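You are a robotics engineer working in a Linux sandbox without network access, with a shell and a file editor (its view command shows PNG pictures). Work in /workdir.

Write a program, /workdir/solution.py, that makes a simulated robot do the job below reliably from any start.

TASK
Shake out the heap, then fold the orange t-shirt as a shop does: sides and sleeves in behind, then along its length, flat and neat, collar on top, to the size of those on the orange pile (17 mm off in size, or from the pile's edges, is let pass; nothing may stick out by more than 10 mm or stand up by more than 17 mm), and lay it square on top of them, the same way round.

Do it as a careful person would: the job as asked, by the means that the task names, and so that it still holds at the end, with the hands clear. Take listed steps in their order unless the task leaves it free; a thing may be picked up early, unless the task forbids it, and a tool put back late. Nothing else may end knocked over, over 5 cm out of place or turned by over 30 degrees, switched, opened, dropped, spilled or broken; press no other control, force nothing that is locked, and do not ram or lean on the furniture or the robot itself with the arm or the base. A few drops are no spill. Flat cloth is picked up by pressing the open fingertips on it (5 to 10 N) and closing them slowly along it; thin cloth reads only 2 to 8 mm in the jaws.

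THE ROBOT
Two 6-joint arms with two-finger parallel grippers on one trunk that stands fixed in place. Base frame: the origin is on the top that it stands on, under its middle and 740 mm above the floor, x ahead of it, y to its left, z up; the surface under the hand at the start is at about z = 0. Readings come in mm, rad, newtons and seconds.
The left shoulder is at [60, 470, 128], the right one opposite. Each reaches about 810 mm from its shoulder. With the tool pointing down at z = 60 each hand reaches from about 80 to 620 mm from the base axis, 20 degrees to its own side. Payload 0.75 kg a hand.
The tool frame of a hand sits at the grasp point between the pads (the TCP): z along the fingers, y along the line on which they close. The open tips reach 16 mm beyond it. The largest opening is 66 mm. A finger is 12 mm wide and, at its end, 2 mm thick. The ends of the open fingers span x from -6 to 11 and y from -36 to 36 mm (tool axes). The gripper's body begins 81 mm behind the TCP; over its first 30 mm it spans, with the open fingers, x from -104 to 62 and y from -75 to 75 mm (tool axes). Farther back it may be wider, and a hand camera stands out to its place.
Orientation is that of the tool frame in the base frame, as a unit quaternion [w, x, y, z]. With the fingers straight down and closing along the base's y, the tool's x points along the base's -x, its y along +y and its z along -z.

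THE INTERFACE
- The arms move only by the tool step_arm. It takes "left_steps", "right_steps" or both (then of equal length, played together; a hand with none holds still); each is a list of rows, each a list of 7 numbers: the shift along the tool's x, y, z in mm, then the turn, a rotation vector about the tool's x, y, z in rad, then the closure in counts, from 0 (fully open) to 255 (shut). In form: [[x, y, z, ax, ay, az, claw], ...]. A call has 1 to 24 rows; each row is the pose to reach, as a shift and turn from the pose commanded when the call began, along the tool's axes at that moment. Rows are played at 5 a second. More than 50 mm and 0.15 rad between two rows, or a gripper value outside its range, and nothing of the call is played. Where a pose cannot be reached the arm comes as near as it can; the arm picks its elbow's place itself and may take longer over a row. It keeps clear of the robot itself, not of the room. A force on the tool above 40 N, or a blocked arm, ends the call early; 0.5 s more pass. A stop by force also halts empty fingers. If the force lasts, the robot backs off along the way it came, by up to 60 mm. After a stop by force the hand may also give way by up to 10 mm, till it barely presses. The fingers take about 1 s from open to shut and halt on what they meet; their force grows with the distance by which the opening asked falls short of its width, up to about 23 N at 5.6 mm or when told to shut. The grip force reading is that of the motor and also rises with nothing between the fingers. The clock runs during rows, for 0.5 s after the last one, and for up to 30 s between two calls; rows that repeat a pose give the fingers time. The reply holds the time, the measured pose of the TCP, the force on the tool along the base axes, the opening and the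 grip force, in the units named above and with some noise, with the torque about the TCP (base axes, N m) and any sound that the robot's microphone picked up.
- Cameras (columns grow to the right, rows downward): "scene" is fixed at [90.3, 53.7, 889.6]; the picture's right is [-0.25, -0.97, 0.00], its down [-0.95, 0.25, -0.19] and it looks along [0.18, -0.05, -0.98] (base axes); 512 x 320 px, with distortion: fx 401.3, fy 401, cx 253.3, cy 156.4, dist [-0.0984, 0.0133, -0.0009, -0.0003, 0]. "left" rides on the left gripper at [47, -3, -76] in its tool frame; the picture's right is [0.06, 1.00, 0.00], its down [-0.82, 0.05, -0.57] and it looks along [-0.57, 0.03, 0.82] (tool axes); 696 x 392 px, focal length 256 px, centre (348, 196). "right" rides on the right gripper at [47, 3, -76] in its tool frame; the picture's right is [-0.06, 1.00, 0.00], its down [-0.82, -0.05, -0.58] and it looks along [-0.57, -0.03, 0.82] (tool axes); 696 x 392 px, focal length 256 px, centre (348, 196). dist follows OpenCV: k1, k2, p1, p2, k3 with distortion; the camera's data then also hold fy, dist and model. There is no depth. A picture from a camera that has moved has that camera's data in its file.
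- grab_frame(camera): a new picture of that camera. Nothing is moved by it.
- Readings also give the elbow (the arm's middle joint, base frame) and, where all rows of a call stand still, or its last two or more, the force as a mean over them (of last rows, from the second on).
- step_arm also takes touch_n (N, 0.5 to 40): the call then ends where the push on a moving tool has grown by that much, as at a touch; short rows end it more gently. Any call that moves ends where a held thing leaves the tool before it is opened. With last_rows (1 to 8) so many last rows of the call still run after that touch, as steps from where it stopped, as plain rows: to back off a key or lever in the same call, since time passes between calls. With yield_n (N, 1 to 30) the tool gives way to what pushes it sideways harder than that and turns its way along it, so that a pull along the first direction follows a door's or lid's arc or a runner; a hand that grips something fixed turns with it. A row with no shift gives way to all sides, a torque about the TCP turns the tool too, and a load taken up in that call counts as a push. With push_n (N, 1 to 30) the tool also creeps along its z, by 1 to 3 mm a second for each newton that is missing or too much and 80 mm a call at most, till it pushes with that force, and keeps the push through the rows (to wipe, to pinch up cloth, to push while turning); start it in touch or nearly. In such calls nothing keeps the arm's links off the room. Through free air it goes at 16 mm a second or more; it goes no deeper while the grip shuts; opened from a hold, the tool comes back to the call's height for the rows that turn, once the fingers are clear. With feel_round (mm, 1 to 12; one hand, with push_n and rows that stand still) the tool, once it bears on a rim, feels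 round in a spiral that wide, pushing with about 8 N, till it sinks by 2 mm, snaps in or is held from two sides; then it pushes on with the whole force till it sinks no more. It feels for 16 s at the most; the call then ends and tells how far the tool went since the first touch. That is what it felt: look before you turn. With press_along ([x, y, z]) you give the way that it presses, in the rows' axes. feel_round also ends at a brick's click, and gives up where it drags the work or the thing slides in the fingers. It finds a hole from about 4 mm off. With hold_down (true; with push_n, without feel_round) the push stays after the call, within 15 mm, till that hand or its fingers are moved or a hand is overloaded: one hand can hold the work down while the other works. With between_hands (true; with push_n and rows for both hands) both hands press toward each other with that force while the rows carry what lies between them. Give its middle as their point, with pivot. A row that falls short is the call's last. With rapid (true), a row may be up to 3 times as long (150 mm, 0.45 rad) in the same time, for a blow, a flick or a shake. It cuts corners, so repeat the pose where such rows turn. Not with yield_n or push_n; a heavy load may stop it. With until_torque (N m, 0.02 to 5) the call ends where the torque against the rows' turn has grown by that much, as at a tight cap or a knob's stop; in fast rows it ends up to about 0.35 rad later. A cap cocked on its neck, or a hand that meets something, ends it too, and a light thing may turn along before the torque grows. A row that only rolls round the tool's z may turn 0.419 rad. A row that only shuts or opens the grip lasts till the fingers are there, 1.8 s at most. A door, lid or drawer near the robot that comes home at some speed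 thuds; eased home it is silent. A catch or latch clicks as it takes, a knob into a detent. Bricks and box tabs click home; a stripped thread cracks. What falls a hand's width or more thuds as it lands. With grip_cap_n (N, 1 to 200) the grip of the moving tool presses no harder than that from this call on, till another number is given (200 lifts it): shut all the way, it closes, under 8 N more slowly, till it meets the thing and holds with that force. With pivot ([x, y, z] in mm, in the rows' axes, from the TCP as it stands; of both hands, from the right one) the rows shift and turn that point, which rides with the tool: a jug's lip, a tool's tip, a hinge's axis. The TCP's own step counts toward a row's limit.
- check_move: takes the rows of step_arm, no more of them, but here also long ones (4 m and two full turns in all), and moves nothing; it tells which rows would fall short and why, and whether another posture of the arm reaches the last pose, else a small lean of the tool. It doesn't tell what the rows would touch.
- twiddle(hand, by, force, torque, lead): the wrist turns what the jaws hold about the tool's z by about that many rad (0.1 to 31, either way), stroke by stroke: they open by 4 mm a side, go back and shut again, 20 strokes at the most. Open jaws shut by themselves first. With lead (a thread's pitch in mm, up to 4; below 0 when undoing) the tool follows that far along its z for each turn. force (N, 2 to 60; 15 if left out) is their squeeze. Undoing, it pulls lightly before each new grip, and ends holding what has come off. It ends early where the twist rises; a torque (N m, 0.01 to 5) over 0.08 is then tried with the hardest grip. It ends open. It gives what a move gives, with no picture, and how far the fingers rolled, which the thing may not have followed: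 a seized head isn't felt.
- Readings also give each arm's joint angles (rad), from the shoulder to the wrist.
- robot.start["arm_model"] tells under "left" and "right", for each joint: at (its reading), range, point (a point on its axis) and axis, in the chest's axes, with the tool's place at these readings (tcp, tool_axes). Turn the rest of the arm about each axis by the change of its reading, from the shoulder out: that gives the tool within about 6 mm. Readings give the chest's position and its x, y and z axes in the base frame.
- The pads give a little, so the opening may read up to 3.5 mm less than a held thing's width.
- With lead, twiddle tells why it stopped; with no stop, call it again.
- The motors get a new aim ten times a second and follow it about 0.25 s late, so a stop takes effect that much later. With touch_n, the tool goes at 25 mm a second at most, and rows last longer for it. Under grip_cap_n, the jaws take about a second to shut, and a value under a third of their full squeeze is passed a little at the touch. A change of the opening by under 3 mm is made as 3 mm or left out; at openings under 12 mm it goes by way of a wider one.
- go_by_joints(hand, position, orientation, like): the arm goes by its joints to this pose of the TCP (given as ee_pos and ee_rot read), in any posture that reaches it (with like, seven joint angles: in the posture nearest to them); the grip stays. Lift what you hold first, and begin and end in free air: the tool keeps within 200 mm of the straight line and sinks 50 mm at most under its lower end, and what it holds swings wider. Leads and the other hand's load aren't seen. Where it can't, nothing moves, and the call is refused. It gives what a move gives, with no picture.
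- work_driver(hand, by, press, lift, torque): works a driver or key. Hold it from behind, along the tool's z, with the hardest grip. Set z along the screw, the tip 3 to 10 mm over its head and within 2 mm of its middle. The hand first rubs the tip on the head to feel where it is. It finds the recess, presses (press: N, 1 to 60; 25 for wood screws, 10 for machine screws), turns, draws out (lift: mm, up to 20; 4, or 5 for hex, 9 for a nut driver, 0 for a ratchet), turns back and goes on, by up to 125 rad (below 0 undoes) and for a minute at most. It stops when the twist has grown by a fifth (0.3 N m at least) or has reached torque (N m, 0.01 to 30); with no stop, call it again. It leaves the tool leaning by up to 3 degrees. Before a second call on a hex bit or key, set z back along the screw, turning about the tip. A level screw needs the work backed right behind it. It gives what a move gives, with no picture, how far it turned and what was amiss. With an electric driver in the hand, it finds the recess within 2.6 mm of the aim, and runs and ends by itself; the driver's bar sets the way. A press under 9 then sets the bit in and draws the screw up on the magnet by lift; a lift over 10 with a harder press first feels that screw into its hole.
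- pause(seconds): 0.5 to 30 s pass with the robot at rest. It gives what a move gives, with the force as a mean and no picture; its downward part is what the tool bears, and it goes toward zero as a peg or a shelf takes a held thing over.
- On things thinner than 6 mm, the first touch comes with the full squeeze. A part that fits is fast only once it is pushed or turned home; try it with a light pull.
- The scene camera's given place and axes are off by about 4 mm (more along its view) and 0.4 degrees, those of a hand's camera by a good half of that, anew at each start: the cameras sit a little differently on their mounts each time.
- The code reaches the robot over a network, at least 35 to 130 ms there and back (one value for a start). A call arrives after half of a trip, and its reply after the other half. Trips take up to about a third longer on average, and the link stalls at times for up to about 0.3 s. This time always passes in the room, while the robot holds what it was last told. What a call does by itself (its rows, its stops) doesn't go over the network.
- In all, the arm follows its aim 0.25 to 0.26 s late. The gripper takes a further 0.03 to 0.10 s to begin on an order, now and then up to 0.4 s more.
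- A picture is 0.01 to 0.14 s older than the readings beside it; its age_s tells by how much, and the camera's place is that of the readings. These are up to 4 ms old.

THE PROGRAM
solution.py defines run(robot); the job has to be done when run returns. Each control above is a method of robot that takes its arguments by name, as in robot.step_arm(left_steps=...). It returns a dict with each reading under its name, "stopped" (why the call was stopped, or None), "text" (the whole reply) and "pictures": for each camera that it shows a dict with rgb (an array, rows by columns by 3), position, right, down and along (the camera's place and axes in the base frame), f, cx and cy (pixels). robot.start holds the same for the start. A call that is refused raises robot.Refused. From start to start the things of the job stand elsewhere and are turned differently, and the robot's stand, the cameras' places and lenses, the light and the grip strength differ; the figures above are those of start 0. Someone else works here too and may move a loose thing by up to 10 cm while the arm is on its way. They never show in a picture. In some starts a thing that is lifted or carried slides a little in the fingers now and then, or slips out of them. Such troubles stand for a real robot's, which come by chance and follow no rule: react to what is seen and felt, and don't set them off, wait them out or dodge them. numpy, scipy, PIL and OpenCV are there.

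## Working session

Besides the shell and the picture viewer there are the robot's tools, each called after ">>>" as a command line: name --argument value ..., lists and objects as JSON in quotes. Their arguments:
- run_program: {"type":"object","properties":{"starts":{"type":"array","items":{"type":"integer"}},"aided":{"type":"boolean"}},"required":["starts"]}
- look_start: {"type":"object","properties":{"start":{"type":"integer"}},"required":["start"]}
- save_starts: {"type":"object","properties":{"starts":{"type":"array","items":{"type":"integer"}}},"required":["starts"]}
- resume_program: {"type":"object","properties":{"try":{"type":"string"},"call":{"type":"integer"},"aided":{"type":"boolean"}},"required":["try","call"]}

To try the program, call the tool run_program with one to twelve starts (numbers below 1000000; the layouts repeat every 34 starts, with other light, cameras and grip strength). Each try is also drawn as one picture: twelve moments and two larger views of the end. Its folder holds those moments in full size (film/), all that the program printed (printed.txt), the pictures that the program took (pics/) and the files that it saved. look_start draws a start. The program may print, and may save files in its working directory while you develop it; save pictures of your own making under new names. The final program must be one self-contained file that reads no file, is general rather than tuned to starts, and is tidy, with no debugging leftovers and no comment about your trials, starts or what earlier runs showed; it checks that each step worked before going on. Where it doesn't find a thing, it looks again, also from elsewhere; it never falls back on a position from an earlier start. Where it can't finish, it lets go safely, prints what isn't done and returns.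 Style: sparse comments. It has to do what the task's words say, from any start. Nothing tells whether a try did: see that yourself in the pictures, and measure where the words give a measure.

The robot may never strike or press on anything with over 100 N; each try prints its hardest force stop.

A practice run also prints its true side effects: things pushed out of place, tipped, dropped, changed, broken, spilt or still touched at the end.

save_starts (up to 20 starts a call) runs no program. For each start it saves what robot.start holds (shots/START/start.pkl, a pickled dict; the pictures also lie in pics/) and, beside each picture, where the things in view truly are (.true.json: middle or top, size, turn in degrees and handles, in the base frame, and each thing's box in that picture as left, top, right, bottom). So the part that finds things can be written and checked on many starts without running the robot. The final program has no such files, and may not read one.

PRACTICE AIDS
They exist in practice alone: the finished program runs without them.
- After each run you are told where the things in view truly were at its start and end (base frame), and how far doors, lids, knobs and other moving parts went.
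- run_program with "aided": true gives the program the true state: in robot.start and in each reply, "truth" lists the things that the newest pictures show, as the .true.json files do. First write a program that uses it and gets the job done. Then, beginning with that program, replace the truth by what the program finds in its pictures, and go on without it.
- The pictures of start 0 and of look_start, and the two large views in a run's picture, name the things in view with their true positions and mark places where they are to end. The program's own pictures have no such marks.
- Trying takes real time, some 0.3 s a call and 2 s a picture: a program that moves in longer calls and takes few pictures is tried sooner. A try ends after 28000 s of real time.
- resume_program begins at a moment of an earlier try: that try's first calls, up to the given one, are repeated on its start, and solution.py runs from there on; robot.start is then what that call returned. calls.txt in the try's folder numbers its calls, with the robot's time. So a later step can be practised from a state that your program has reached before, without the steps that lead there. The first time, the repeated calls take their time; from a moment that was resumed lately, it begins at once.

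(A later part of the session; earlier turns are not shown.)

```bash
cd /workdir; sed -n 1,330p g/f_job.py
```

```text
def line_sites(hem, seam, u):
    return {"right": Site(hem, u, pitch=0.1, depth=17, width=50, skew=0.2, thick=2.25), "left": Site(seam, -u, pitch=0.1, width=50, skew=0.2)}


def flap_sites(hem, cuff, v):
    return {"right": Site(hem, -v, 1), "left": Site(cuff, -v, -1)}


def shoulder_sites(points, u):
    """The left hand's grip at the far shoulder and the right hand's at the near one."""
    return {h: Site(p, -u, SIDE[h], 0.4, width=56, lean=0.12) for h, p in zip(HANDS, points)}


def corner_sites(F, far, width=WIDTH):
    """The grips at the two ends of the last fold: the left hand's, on the side `far`, at the fold; the right hand's at the side."""
    return {"left": Site(F.at(0, far * (width / 2 - 32)), F.u, -far, 0.25, width=56, lean=0.3, thick=5),
            "right": Site(F.at(24, -far * width / 2), far * F.v, far, 0.45, width=56, lean=0.3, thick=5)}


def carrying(sites, z, step, most):
    """The ways to hold the hands, at height z, that have gripped at these sites."""
    return {h: leanings(xyz(s.edge + 20 * s.inward, z), edge_tool(angle_of(s.inward), s.facing, s.lean, s.pitch), step, most)
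            for h, s in sites.items()}


def route(F, goal, via, lead, axle, n=60):
    """The frames of a shirt's fold on its way from F to the goal, while the point that it turns about runs along a Bezier curve.

    The shirt turns ahead of the curve by as much as two hands can draw it crabwise."""
    start, end = F.moved(axle), goal.moved(axle)
    first, middle = start.moved(-np.minimum(norm(end.origin - start.origin) / 4, 50)), (start.origin + end.origin) / 2 + via
    points = np.stack(np.broadcast_arrays(start.origin, first.origin, middle, end.moved(lead).origin, end.origin))
    t = np.linspace(0, 1, n + 1)[:, None]

    def bezier(P):
        k = np.arange(len(P))
        return np.tensordot([math.comb(k[-1], i) for i in k] * t**k * (1 - t) ** k[::-1], P, 1)

    yaw = angle_of(bezier(np.diff(points, axis=0))) + math.pi / 2
    ahead = VAR["crab"] * np.tanh(wrap(goal.yaw - yaw).T / VAR["crab"]) * np.minimum(2.5 * t[:, 0], 1)
    return Frame(bezier(points), yaw + ahead.T).moved(-axle)


def spaced(path):
    """The frames of a route, some 25 mm of the hand's way apart."""
    way = np.cumsum(norm(np.diff(path.origin, axis=0)))
    picks = np.searchsorted(way, np.linspace(0, way[-1], 2 + int(way[-1] / 25))[1:] - 1e-6) + 1
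    return [Frame(path.origin[k], path.yaw[k]) for k in picks]


class Job(Hands):
    """The steps of the task. Left and right are swapped if need be, so that the pile always lies to the left."""

    def overhead(self, h, point):
        """A picture from the hand's camera, held over a point with the fingers swung out of its view."""
        yaw, pitch, z = (a.ravel() for a in np.meshgrid(np.arange(-2.4, 1.3, 0.3), (-0.8, -0.6, -0.4), (380, 420, 460)))
        R, out = tool(yaw * SIDE[h], pitch), point - SHOULDER[h][:2]
        point = point - unit(out) * max(norm(out) - 500, 0)
        tips = np.column_stack([np.tile(point, (len(z), 1)), z]) - R @ EYE
        P = self.room.best({h: (tips, R, 40 * (pitch + 0.8) + 0.1 * (460 - z) + 4 * abs(yaw + 0.9))}, via=())[h].but(grip=OPEN)
        self.travel({h: P}, {h: P, "n": 2})
        return Picture(self.picture(h))

    def survey(self):
        self.park()
        pictures = [Picture(self.picture("scene"))]
        pile = spot_pile(pictures)
        for x, h in itertools.product((120, 330), HANDS):
            if not pile:
                pictures.append(self.overhead(h, vec(x, 230 * SIDE[h])))
                self.park()
                pile = spot_pile(pictures)
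        if seen(pile, "the pile").origin[1] < 0:
            self.mirror()
            pile = Frame(pile.origin * (1, -1), -pile.yaw)
        self.scene = Picture(self.picture("scene"))
        self.room.limit, self.room.wall = find_limit(self.scene) or find_limit(self.overhead("right", vec(420, -150))) or (560, True)
        self.find_pile(pile)
        log("room", self.room.limit, self.room.wall, "mirrored", self.flip[1] < 0)  # DEBUG

    def find_pile(self, guess):
        """Finds the pile from above with a hand's camera and, where it shows, in the scene camera's picture."""
        self.park()
        above = self.overhead("left", guess.origin)
        pile = seen(spot_pile([above]), "the pile")
        if self.room.pile:
            pile = fit_pile(above, Frame(pile.origin, guess.yaw + wrap(4 * (pile.yaw - guess.yaw)) / 4))[0]
        else:
            pile = toward_collar(above, fit_pile(above, pile)[0])
        self.room.pile, self.from_above = pile, (guess.origin, pile)
        self.park()
        self.scene = Picture(self.picture("scene"))
        fitted, share = fit_pile(self.scene, pile)
        if share > 0.3 and norm(fitted.origin - pile.origin) < 60:
            self.room.pile = fitted
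        self.far = 1 if self.place(LENGTH).v[1] > 0 else -1
        log("pile hand", pile.origin.round(), round(pile.yaw, 3), "scene", fitted.origin.round(), round(fitted.yaw, 3), round(share, 2))  # DEBUG

    def check_pile(self, picture):
        """Finds the pile anew unless this scene picture shows it where it was."""
        fitted, share = fit_pile(picture, self.room.pile)
        log("pile now", fitted.origin.round(), round(fitted.yaw, 3), round(share, 2))  # DEBUG
        if share < 0.3 or norm(fitted.origin - self.room.pile.origin) > 4 or abs(fitted.yaw - self.room.pile.yaw) > 0.03:
            self.find_pile(self.room.pile)

    def cost(self, F, cloth, *pairs, weight=1.0):
        """How badly the frames F suit cloth at these (s, t) and these pairs of ways, given in their axes."""
        room, total = self.room, 0
        for s, t in cloth:
            P = F.at(s, t)
            total += 0.5 * (15 - room.free(P)).clip(0) + 0.5 * (12 - room.off_board(P)).clip(0)
            total += 6 * (1 - np.mean([self.scene.at(P + by, 0, "seen") for by in (30 * X, -30 * X, 30 * Y, -30 * Y)], 0))
        for pair in pairs:
            ways = {h: w.ways(3, 5) if isinstance(w, Site) else w for h, w in pair.items()}
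            total += weight * room.strain(ways, F, via=()).min((-1, -2))
        return total

    def plan(self):
        """Chooses where the shirt is laid down after each of its three hangs."""
        def across(lean, *tips):
            return {h: leanings(vec(*tip), swung(tool(-SIDE[h] * math.pi / 2, 0.3), X, lean)) for h, tip in zip(HANDS, tips)}

        far_half = [HEM, CUFF, SEAM, COLLAR, ARMPIT, NAPE, (CUFF + SEAM) / 2, (SEAM + COLLAR) / 2, vec(280, 0)]
        line = line_sites(vec(91, 0), vec(91, 412), Y)
        hem = heading(0.34)
        self.shaken_at = self.room.place(lambda F: self.cost(
            F, [(105, 20), (160, 90), (40, 90), (0, -10), (230, 160), (-176, 140)], across(0, (248, 230, 160), (248, -230, 160)),
            {"left": Site(vec(45, 90), hem, 1), "right": Site(vec(135, -165), hem, 1)}) + 0.15 * self.cost(F, [(-200, 250), (200, 250)]), vec(215, -150), 0.3)
        self.spread_at = self.room.place(lambda F: self.cost(
            F, far_half + [SEAM * (1, -1), COLLAR * (1, -1), (450, 91), (-30, 140), (60, -130), (330, -215), (420, -200)], line,
            {"right": Site(vec(136, 0), Y, 1)}) + 0.1 * (norm(F.at(0, -136) - SHOULDER["left"][:2]) - 750).clip(0)
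            + 0.4 * (norm(F.at(480, 136) - SHOULDER["right"][:2]) - 700).clip(0), vec(270, -340), -0.1)
        self.folded_at = self.room.place(lambda F: self.cost(
            F, far_half + [(s, -92) for s in (-30, 100, 330, 415, 450)] + [(450, 75), (450, 0)], flap_sites(vec(154, 17), CUFF[::-1], X),
            across(0.4, (-92, 430, 12), (-92, -15, 12))) + self.cost(
            F, [], across(0.6, (245, 400, 350), (245, 15, 350)), line, weight=0.2) + self.third_costs(F, (150, 210)).min(0),
            vec(270, -350), 0.1)

    def third_costs(self, F, drags):
        """How badly a strip at F suits the third fold and the grip that follows, by how far it is first drawn along."""
        shoulders, corners = shoulder_sites((vec(75, 423), vec(-75, 423)), Y), corner_sites(Frame((0, 185), math.pi), self.far)

        def held(s, z):
            return {h: leanings(vec(site.edge[0], s, z), edge_tool(-math.pi / 2, site.facing, 0, site.pitch), 0.3, 0.9) for h, site in shoulders.items()}

        return self.cost(F, [], shoulders) + np.array([
            VAR["near"] * drag + self.cost(F.moved(drag), [(190, t) for t in (-92, 0, 92)] + [(215, 0)], held(-20, 20), corners)
            + self.cost(F.moved(drag), [], held(365, 110), weight=0.5) for drag in drags])

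    def glance(self, z=4.0):
        """The map of cloth 2 z thick, from the scene camera."""
        return Map([Picture(self.picture("scene"))], z, z / 2 if z > 4 else 0, self.room.pile)

    def look(self, z=4.0, hands=HANDS):
        """The map and outline of the shirt; a hand's camera adds what the scene camera cannot show."""
        self.park(hands)
        view = self.glance(z)
        outline = view.outline(vec(280, -80), 480)
        for h in hands[::-1]:
            if outline is None:
                hidden = vec(330, 150 * SIDE[h])[None]
            else:
                hidden = outline[~np.all([view.shows(outline + 9 * d) for d in (X, Y, -X, -Y)], 0)]
            if outline is None or (len(hidden) > 25 and len(hands) == 2):
                point = hidden[len(hidden) // 2]
                h = "left" if point[1] > 0 else "right"
                log("    hidden", point.round())  # DEBUG
                view.add(self.overhead(h, np.minimum(point, (self.room.limit - 110, 999))), point)
                outline = view.outline(vec(280, -80), 480)
        return view, seen(outline, "the shirt")

    def farthest_out(self, F, t, *stations, spare=35):
        """The hands' distance from the frame's axis, cut down to what their reach and the table's end allow."""
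        end = min(self.room.limit + (-spare if self.room.wall else 25), 660)
        while t > 150 and any(F.at(s, t)[0] > end or norm(xyz(F.at(s, t), z) - SHOULDER[h]) > 790 for h, (s, z) in zip(HANDS, stations)):
            t -= 5
        return t

    def shake_out(self, view, ends):
        """Lifts the shirt by these two ends, shakes it and lays it down with what hung lowest toward the robot."""
        ends, sites = sorted(ends, key=lambda p: 0.2 * p[0] - p[1]), {}
        for h, p, q in zip(HANDS, ends, ends[::-1]):
            middle = corner(view, p)
            inward = unit(unit(middle - p) + unit(q - p))
            sites[h] = Site(middle - 18 * inward, inward, pitch=0.3, depth=18, skew=0.7)
        self.grab(view, sites, 70)
        F, apart = self.shaken_at, max(norm(self.span()) + 10, 190)

        def pair(centre, z):
            return {h: self.aim(h, xyz(centre + SIDE[h] * apart / 2 * F.u, z), tool(F.yaw - 1.5 * SIDE[h], 0.6)) for h in HANDS}

        middle, top = np.mean(ends, 0), F.at(34, 103)
        forward = np.clip(200 - middle[0], 0, 150) * X
        self.move({h: self.aim(h, self.cmd[h].tip + xyz(forward, 60), self.cmd[h].R) for h in HANDS},
                  pair((middle + forward + top) / 2, 260), pair(top, 410))
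        apart = self.stretch(460)
        self.shake((0, 0, -70), (0, 0, 0), (0, 0, -70))
        self.move(*[pair(F.at(0, t), z) for t, z in ((-15, 350), (-5, 315), (136, 216), (248, 160), (240, 90))])
        self.holding.clear()
        self.move({h: self.cmd[h].but(grip=OPEN, by=xyz(3 * SIDE[h] * F.u, 3)) for h in HANDS})
        self.rise(HANDS)

    def take_hem(self, view, corners, inward):
        corners = sorted(corners, key=lambda p: 0.6 * p[0] - p[1])
        across = unit(corners[0] - corners[1])
        self.grab(view, {h: Site(seen(view.rim(p - 22 * SIDE[h] * across + 30 * inward, -inward, 70), "a corner of the hem"),
                                 inward, np.sign(across @ left_of(inward))) for h, p in zip(HANDS, corners)}, 40)

    def open_up(self):
        """Shakes the shirt out, by other ends each time, until its hem lies free; then spreads it out by that."""
        shaken = False
        for _ in range(8):
            view, outline = self.look(4 if shaken else 8)
            tag("dropped" if shaken else "heap")  # DEBUG
            hem = shaken and find_hem(view, outline)
            if hem:
                self.take_hem(view, *hem)
                return self.spread()
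            lowest = outline[self.shaken_at.of(outline)[1].argmin()]
            self.shake_out(view, (lowest, outline[norm(outline - lowest).argmax()]) if shaken else farthest_ends(outline))
            shaken = True
        raise Failed("the shirt's hem does not come to lie free")

    def spread(self):
        """Shakes the shirt, held by its hem, and lays it out with the collar toward the pile."""
        F, span = self.spread_at, -self.span()[:2]
        apart, end = min(norm(span) + VAR["hem"], 264 + VAR["hem"]), self.room.limit - (45 if self.room.wall else -20)

        def hang(far, z, yaw, lean=0.3):
            # Where the left hand cannot follow, the hem turns round the right one.
            far = np.minimum(far, (end, 999))
            for yaw in yaw - np.arange(0, 1.2, 0.05):
                near = far - apart * heading(yaw)
                if norm(xyz(near, z) - SHOULDER["left"]) < 765 and self.room.free(near) > 20:
                    break
            return {h: self.aim(h, xyz(p, z), edge_tool(yaw + math.pi / 2, 1, lean, 0.3)) for h, p in zip(HANDS, (near, far))}

        start = max(s for s in range(300, 521, 10) if s == 300 or norm(xyz(np.minimum(F.at(s, 136), (end, 999)), 455) - SHOULDER["right"]) < 775)
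        top = F.at(start - 130, 136)
        self.move(hang((self.tip("right")[:2] + top) / 2, 260, (angle_of(span) + F.yaw - 0.2) / 2), hang(top, 505, F.yaw - 0.2, 0.5))
        self.shake(*[xyz(k * 45 * F.u, -10) for k in (-1, 1, -1, 1)], *[(0, 0, z) for z in (0, -80, 0, -80)])
        self.move(hang(F.at(start, 136), 465, F.yaw, 0.5),
                  *[hang(F.at(start * (1 - k**0.85), 136), 450 - 436 * k, F.yaw, 0.5 - 0.3 * k) for k in np.linspace(0.1, 1, 7)])
        self.release({"left": -F.v, "right": -F.u}, 26)

    def flat_shirt(self, guess):
        """Looks at the shirt laid out. Gives its map, outline, frame, the collar's far point and how well the far half fits."""
        view, outline = self.look()
        F, fit = fit_shirt(view, guess)
        tag("flat")  # DEBUG
        log("fit", round(fit, 2), F.origin.round(), round(F.yaw, 2), "area", round(cv2.contourArea(outline.astype(np.float32)) / 1000))  # DEBUG
        if fit < 0.55:
            raise Failed("the shirt does not lie spread out")
        return view, outline, F, collar_point(outline, F, 52), fit

    def fold_line(self, view, outline, F, collar):
        """The ends of the line of the first fold, at the hem and on the shoulder."""
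        side, out = seen(view.edge(F.at(90, 100), F.v, 65, 110), "the shirt's side")
        hem = seen(view.rim(side - 61 * out, -left_of(out), 160), "the hem")
        shoulder = outline[F.of(outline)[1] > F.of(collar)[1] + 15]
        return hem, shoulder[np.argmin(abs(norm(shoulder - collar) - VAR["seam"]))]

    def turn_over(self, view, hem, seam):
        """Lifts the shirt by the line of the first fold and lays it on its other face, the side and sleeve on top."""
        self.grab(view, line_sites(hem, seam, unit(seam - hem)), 40)
        F, apart = self.folded_at, norm(self.span()) + VAR["line"]

        def line(t, z, lean):
            return {h: self.aim(h, xyz(F.at(15 + apart * (h == "left"), t), z), swung(tool(F.yaw - SIDE[h] * math.pi / 2, 0.3), F.v, lean)) for h in HANDS}

        far = self.farthest_out(F, 320, (400, 340), (0, 340))
        self.move(line(100, 385, 0.1))
        self.shake((0, 0, -70), (0, 0, 0), (0, 0, -70))
        self.move(line(far, 385, 0.5))
        self.move(*[line(far - (far + 77) * k**0.85, 350 - 324 * k, 0.5) for k in (0, *np.linspace(0, 1, 13))], rapid=True)
        self.settle({h: xyz(self.cmd[h].tip[:2] - 15 * F.v, 9) for h in HANDS})
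        self.release({h: SIDE[h] * F.u for h in HANDS}, 34)
        log("apart", round(apart))  # DEBUG

    def first_fold(self):
        """Turns the shirt over until it lies flat and face down with its near side folded in."""
        view, outline, F, collar, fit = self.flat_shirt(self.spread_at)
        face_up = neckline(view, collar, F) > 0.02
        log("neckline", round(neckline(view, collar, F), 4))  # DEBUG
        for _ in range(4):
            hem, seam = self.fold_line(view, outline, F, collar)
            log("line", np.round([F.of(p) for p in (hem, seam, collar)]).tolist(), "length", round(norm(hem - seam)))  # DEBUG
            self.turn_over(view, hem, seam)
            view, outline, F, collar, fit = self.flat_shirt(self.folded_at)
            # The sleeve folded in may hide the neckline, so what showed before the turn counts as well.
            face_up = not face_up or neckline(view, collar, F) > 0.04
            log("neckline", round(neckline(view, collar, F), 4))  # DEBUG
            if not face_up and fit > 0.72 and norm(hem - seam) > 385:
                return view, outline
        raise Failed("the shirt does not come to lie flat and face down")

    def second_fold(self, view, outline):
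        """Folds the far side and sleeve in. Gives a frame on the middle line of the strip."""
        near, out = seen(view.edge(self.folded_at.at(205, -30), -self.folded_at.v, 160, 130), "the first fold")
        F = Frame(near, angle_of(-out))
        cuff = outline[np.argmax(F.of(outline)[1])]
        hem = seen(view.edge(F.at(-100, 190), -F.u, 30, 170), "the hem")
        side = seen(view.edge(hem[0] + 60 * F.u, F.v, 45, 130), "the shirt's side")
        cuff = seen(view.rim(cuff - VAR["cuff"] * F.u - 60 * F.v, F.v, 80), "the cuff")
        sites = flap_sites(meet(hem, side) + 17 * F.u, cuff - 2 * F.v, F.v)
        log("hem corner", np.round(F.of(sites["right"].edge)), "cuff", np.round(F.of(cuff)))  # DEBUG
        grips, starts, ends = self.grab(view, sites, 25), {}, {}
        for h, flat, taken_up, down in (("right", 242, 26, 0), ("left", 328 - 0.78 * VAR["cuff"], *VAR["sleeve"])):
            # Cloth that lies in a pleat is drawn out first.
            (edge, depth), t = grips[h], F.of(sites[h].edge)[1]
            pleat = max(flat - t, 0)
            starts[h] = edge + (pleat - depth) * F.v
            ends[h] = edge - (2 * (t - WIDTH) + pleat - taken_up) * F.v - down * F.u

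        def arc(h, a):
            z = 16 + 10 * a / math.pi + VAR["loft"] * (norm(ends[h] - starts[h]) / 2 - 10) * math.sin(a)
            tip = xyz(starts[h] + (ends[h] - starts[h]) * (1 - math.cos(a)) / 2, z)
            tip[0] = min(tip[0], self.room.limit - 45 if self.room.wall else 999)
            return self.aim(h, tip, edge_tool(F.yaw + math.pi, -SIDE[h], 0.15 - VAR["flip"] * a / math.pi, 0.1))

        self.move(*[{h: arc(h, a) for h in HANDS} for a in np.linspace(0.06, 0.93, 8) * math.pi])
        self.settle({"right": xyz(ends["right"], 12), "left": xyz(ends["left"], 22)})
        snap(self, "flap")  # DEBUG
        self.release({h: -F.v for h in HANDS}, 32, 30)
        return Frame(F.at(0, WIDTH / 2), F.yaw)

    def measure(self, F, half, z, lengths):
        """Looks at the folded shirt round F. Gives its map, a frame in the middle of the end away from the collar, and its length."""
```

```bash
cd /workdir; sed -n 331,700p g/f_job.py
```

```text
        view, outline = self.look(z)
        tag("strip" if half > 100 else "stack")  # DEBUG
        far, near = (seen(view.edge(F.origin, k * F.v, half, 150), "a side of the shirt") for k in (1, -1))
        middle = (far[0] + near[0]) / 2, unit(far[1] - near[1])
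        end = seen(view.edge(middle[0], -left_of(middle[1]), 60, 300), "the end of the shirt")
        F = Frame(meet(end, middle), angle_of(middle[1]))
        (s, t), width = F.of(outline), (far[0] - near[0]) @ F.v
        log("size", round(s.max()), round(width), "stray", round(t.max() - width / 2), round(-t.min() - width / 2), F.origin.round(), round(F.yaw, 2))  # DEBUG
        if not lengths[0] < s.max() < lengths[1] or not 160 < width < 208 or abs(t).max() > width / 2 + 25:
            raise Failed("the shirt is not folded neatly")
        return view, F, s.max()

    def corners(self, view, F, s, way, inset):
        """The points, `inset` from the far and the near side, of the end that lies the given way from `s`."""
        sides = (seen(view.edge(F.at(s, 0), k * F.v, 25, 150), "a side of the shirt")[0] - k * inset * F.v for k in (1, -1))
        return [seen(view.rim(p, way * F.u, 110), "a corner of the shirt") for p in sides]

    def third_fold(self, F):
        """Draws the strip along by its shoulders and rolls them over onto the hem. Gives a frame in the middle, u toward the collar."""
        view, F, length = self.measure(F, 150, 7, (400, 465))
        drags = np.arange(110, 271, 20)
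        drag = drags[self.third_costs(Frame(F.origin[None], vec(F.yaw)), drags).argmin()]
        log("drag", drag, "cost", round(self.third_costs(Frame(F.origin[None], vec(F.yaw)), drags).min()))  # DEBUG
        sites = shoulder_sites(self.corners(view, F, length - 65, 1, VAR["inset"]), F.u)
        held = {h: F.of(edge - depth * F.u - self.offset[h]) for h, (edge, depth) in self.grab(view, sites).items()}
        grip = np.mean([s for s, _ in held.values()])
        log("held", np.round(list(held.values())).tolist())  # DEBUG

        def tips(G, s, z, over=1.0):
            return {h: xyz(G.at(s + (m - grip) * (1 - 2 * over), t + VAR["apart"] * np.sign(t)) + self.offset[h], z) for h, (m, t) in held.items()}

        def shoulders(G, s, z, over=1.0):
            return {h: self.aim(h, p, edge_tool(G.yaw - math.pi / 2, sites[h].facing, 0.2 - 0.8 * over, sites[h].pitch))
                    for h, p in tips(G, s, z, over).items()}

        self.move(shoulders(F, grip + 5, 80, 0), shoulders(F, grip + 45, 115, 0), shoulders(F, grip - 28 + drag, 115, 0))
        G = follow(view, self.glance(7), F, F.moved(drag), -40, 190, (30, 25, 20))
        tag("dragged")  # DEBUG
        log("moved", np.round(F.of(G.origin)), round(G.yaw - F.yaw, 3))  # DEBUG
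        # The shoulders stay low, so that the sleeves never hang free and swing out.
        fold, low = length - LENGTH - VAR["roll"], VAR["low"]
        end = 2 * fold - grip + 41
        self.move(shoulders(G, grip - 100, max(low, 90), 0.3), shoulders(G, grip - 160, low, 0.7), shoulders(G, grip - 210, low))
        snap(self, "rolling")  # DEBUG
        self.move(*[shoulders(G, s, low) for s in (end + 130, end + 0.55 * low)])
        snap(self, "rolled", *HANDS)  # DEBUG
        self.move(shoulders(G, end + 0.25 * low, 0.58 * low), shoulders(G, end + 3, 28))
        self.settle(tips(G, end, 20))
        snap(self, "folded", *HANDS)  # DEBUG
        self.release({h: -G.u for h in HANDS}, VAR["open"], 36)
        return G.moved(fold - LENGTH / 2, 0, math.pi)

    def place(self, length):
        """The frame of a folded shirt that lies square on the pile."""
        return Frame(self.room.pile.at(0, 5 - length / 2), self.room.pile.yaw - math.pi / 2)

    def last_stop(self, home):
        """The frame nearest to `home` to which the right hand can go along, allowing for the turn that the left one's pull then gives."""
        d, slant = (a.ravel() for a in np.meshgrid(np.arange(0, 200, 10.0), (0.66, 0.5, 0.33, 0)))
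        grip, turn = self.far * (WIDTH / 2 - 32), self.far * np.minimum(d * (0.002 - 0.001 * slant), 0.25)
        stops = home.moved(d * np.cos(slant), grip - self.far * d * np.sin(slant), turn).moved(0, -grip)
        tips, R, _ = stops.ways(carrying(corner_sites(Frame((0, 0), 0), self.far), PILE_TOP + 22, 0.1, 0.9)["right"])
        k = np.argmin(d * (1.66 - slant) + 4 * short_of(self.room.margin("right", tips, R).max(-1), 6))
        log("last stop", d[k], slant[k])  # DEBUG
        return Frame(stops.origin[k], stops.yaw[k])

    def raised(self, F):
        """From 0 to 1: how far the fold of a towed shirt is lifted from the table to pass over the pile."""
        beside = np.min([-depth_in(F.at(0, t), self.room.pile.origin, self.room.pile.yaw, FOLDED) for t in (-85, 0, 85)], 0)
        return np.interp(beside, (30, 90), (1, 0))

    def plan_tow(self, F, goal):
        """The frames by which the shirt is towed: a curve, then a straight run."""
        room, offsets = self.room, np.arange(-240, 241, 60)
        run, lead, axle, *via = (a.ravel() for a in np.meshgrid((25, 50, 75, 125, 200), (60, 140), (AXLE, 0.6 * AXLE), offsets, offsets))
        via = np.column_stack(via)
        path = route(F, goal.moved(run), via, lead, axle, 20)
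        turn, step = wrap(np.diff(path.yaw, axis=0)), norm(np.diff(path.at(AXLE, 0), axis=0))
        left = run + np.cumsum(step[::-1], 0)[::-1]
        cost = 0.02 * left[0] + (abs(turn) * (8 + 15 * self.raised(path)[1:] + 50 * np.exp(-left / 155)) + VAR["tight"] * turn**2 / (step + 40 * abs(turn))).sum(0)
        sides = np.array([path.at(s, t) for s in (0, 200) for t in (-95, 95)])
        askew = (room.off_board(sides[2:]) < 0).mean(0) * abs(wrap(path.yaw - goal.yaw))
        cost += 1.5 * (-room.free(sides, 75)).clip(0).max((0, 1)) + VAR["askew"] * askew.max(0) + 0.6 * (AXLE - axle)
        roll = wrap(angle_of(-self.far * path.v) - angle_of(path.at(0, 70 * self.far) - SHOULDER["left"][:2]))
        cost += 300 * (abs(roll).max(0) - 2.6).clip(0)
        hands = carrying(corner_sites(Frame((0, 0), 0), self.far), 70, 0.4, 0.8)
        strain = room.strain(hands, Frame(path.origin[2::2], path.yaw[2::2]), ()).min((-1, -2))
        k = np.argmin(cost + 0.7 * strain.max(0) + 0.7 * strain.mean(0))
        log("tow run", run[k], "lead", lead[k], "axle", axle[k], "via", via[k], "cost", round(cost[k]), "strain", round(strain.max(0)[k]), "askew", round(askew.max(0)[k], 2), "radius", round((step / abs(turn))[:, k].min()))  # DEBUG
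        JOB.append((F, goal, run[k], via[k], lead[k], axle[k]))  # DEBUG
        return [F] + spaced(route(F, goal.moved(run[k]), via[k], lead[k], axle[k])) + [goal.moved(s) for s in range(run[k] - 25, -1, -25)]

    def take_stack(self, view, F):
        """Grips the two ends of the fold. Gives the grips' sites and, by hand, their places in the shirt's frame."""
        sides = [F.of(seen(view.edge(F.at(32, 0), k * F.v, 16, 150), "a side of the shirt")[0])[1] for k in (1, -1)]
        sites = corner_sites(F.moved(0, np.mean(sides)), self.far, sides[0] - sides[1])
        for site in sites.values():
            site.edge = seen(view.rim(site.edge + 25 * site.inward, -site.inward, 60), "a corner of the shirt")
        held = {h: vec(*F.of(edge + depth * sites[h].inward - self.offset[h])) for h, (edge, depth) in self.grab(view, sites, 25).items()}
        log("held", np.round([held[h] for h in HANDS]).tolist(), "sides", np.round(sides))  # DEBUG
        return sites, {h: p + (0, VAR["taut"] * np.sign(p[1])) for h, p in held.items()}

    def tow(self, F):
        """Draws the folded shirt by its fold up onto the pile from the collar's end, steering it square by sight."""
        view, F, length = self.measure(F, 60, 12, (195, 260))
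        self.check_pile(view.pictures[0])
        home = self.place(length)
        stop = self.last_stop(home)
        frames = self.plan_tow(F, stop)
        sites, held = self.take_stack(view, F)
        axes, sag, fix = {h: spin("ZY", -F.yaw, 0) @ self.cmd[h].R for h in HANDS}, {h: 0.0 for h in HANDS}, vec(0, 0, 0)
        self.room.top = PILE_TOP + 25

        def poses(G, z):
            return {h: self.aim(h, xyz(G.moved(*fix).at(*p) + self.offset[h], z + sag[h]), spin("ZY", G.yaw, 0) @ axes[h]) for h, p in held.items()}

        def draw(way, heights):
            self.move(*map(poses, way, heights))
            for h in held:
                sag[h] = np.clip(sag[h] + heights[-1] - self.tip(h)[2], -10, 40)

        def steer(G, last):
            # The lifted fold draws the rest along, and so shows farther ahead than it comes to lie.
            found = follow(view, Overlay(Picture(self.picture("scene")), view.pictures[0], self.room.surface), F, G, 40, length + 30, (10, 9, 25))
            miss = np.clip(vec(*G.of(found.at(*VAR["bias"])), wrap(found.yaw - G.yaw)), (-25, -25, -0.18), (25, 25, 0.18))
            fix[:] = np.clip(fix - (0.5 * miss[0], 0.8 * miss[1], fix[2] / 2 if last else 0.8 * miss[2]), (-35, -35, -0.25), (35, 35, 0.25))
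            tag("towing")  # DEBUG
            log("steer", np.round(home.of(G.origin)), "front", np.round(G.of(found.origin)), "tail", round(G.of(found.at(200, 0))[1]), "sag", np.round(list(sag.values())), "fix", np.round(fix * (1, 1, 100)))  # DEBUG

        def land():
            self.settle({h: xyz(self.tip(h), PILE_TOP + VAR["land"]) for h in held})
            self.brace(held)

        lifted = np.maximum.accumulate([self.raised(G) for G in frames])
        heights, n = VAR["tow"] + (PILE_TOP + 34 - VAR["tow"]) * lifted, len(frames)
        heights[-3:] -= (3, 6, 9)
        looks = [k for k in (n - 5, n - 3, n - 2) if k > 0]
        pauses = sorted({0, int(lifted.argmax()), *looks, n - 1})
        for a, b in zip([-1] + pauses, pauses):
            draw(frames[a + 1:b + 1], heights[a + 1:b + 1])
            self.laid = b in looks and home.of(frames[b].origin)[0] < 80
            if b in looks:
                steer(frames[b], b == n - 2)
            else:  # DEBUG
                snap(self, "towed")  # DEBUG
        self.laid = True
        land()
        snap(self, "landed", *HANDS)  # DEBUG
        self.release({"right": -turned(sites["right"].inward, stop.yaw - F.yaw)}, VAR["free"], 30)
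        rest = norm(stop.origin - home.origin)
        if rest > 1:
            del held["right"]
            way = [Frame(stop.origin + k * (home.origin - stop.origin), stop.yaw + k * (home.yaw - stop.yaw))
                   for k in np.linspace(0, 1, 3 + int(rest / 20))[1:]]
            draw(way[:-1], [PILE_TOP + 26] * (len(way) - 1))
            self.park(["right"])
            steer(way[-2], True)
            draw([home] * 2, [PILE_TOP + 26] * 2)
            land()
            snap(self, "alone", "left")  # DEBUG
        self.release({"left": -home.u}, VAR["free"], 30)

    def overhang(self):
        """Looks at the pile from above. Gives how far the shirt stands out over its edges at the most."""
        self.park()
        snap(self, "laid")  # DEBUG
        point, pile = self.from_above
        outline = seen(Map([self.overhead("left", point)], PILE_TOP + 12).outline(pile.origin, 380), "the pile")
        over = [((outline - pile.at(0, 5)) @ d).max() - size / 2 for d, size in zip((pile.u, pile.v, -pile.u, -pile.v), (*FOLDED[::-1],) * 2)]
        log("over", np.round(over))  # DEBUG
        self.park()
        snap(self, "end")  # DEBUG
        return max(over)

    def take_off(self):
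        """Lifts the shirt off the pile by its chest and lays it back on the table."""
        middle, F = self.room.pile.origin, self.shaken_at
        self.grab(None, {"left": Site(middle, unit(middle - SHOULDER["left"][:2]), depth=0, z=PILE_TOP + 22, skew=0.8)}, 60)
        self.move(*[{"left": self.aim("left", xyz(middle, z), self.cmd["left"].R)} for z in (200, 320, 440)])
        self.laid, self.room.top = False, PILE_TOP
        over, *down = ({"left": self.aim("left", xyz(F.at(s, 100), z), tool(F.yaw - 1.0, 0.5))} for s, z in ((40, 440), (40, 300), (200, 90)))
        self.travel(over, *down)
        self.put_down()

    def put_down(self):
        """Lowers whatever the hands hold, lets go of it and clears them away."""
        hands, self.holding = [h for h in self.holding if self.opening(h) >= 1.2], set()
        low = {h: self.aim(h, xyz(self.cmd[h].tip, min(self.cmd[h].tip[2], 95)), self.cmd[h].R) for h in hands}
        if low:
            self.go(self.room.apart(low))
        self.go({**{h: self.cmd[h].but(grip=OPEN) for h in HANDS}, "n": 3})
        self.rise(HANDS)
        with contextlib.suppress(Failed):
            self.park()


def run(robot):
    job = Job(robot)
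    begin(robot, job)  # DEBUG
    try:
        job.survey()
        job.plan()
    except Failed as trouble:
        print(f"Nothing is done: {trouble}.")
        return
    for _ in range(VAR["rounds"]):
        try:
            if job.laid:
                job.take_off()
            job.open_up()
            job.tow(job.third_fold(job.second_fold(*job.first_fold())))
            overhang = job.overhang()
            if overhang <= VAR["accept"]:
                return
            print(f"The shirt stands {overhang:.0f} mm out over the pile.")
        except TimeoutError:  # DEBUG
            return  # DEBUG
        except (Failed, robot.Refused) as trouble:
            print(f"Trouble: {trouble}.")
            log("TROUBLE", trouble)  # DEBUG
            job.put_down()
    print("Not done: the shirt does not lie neatly folded and square on the pile.")
```

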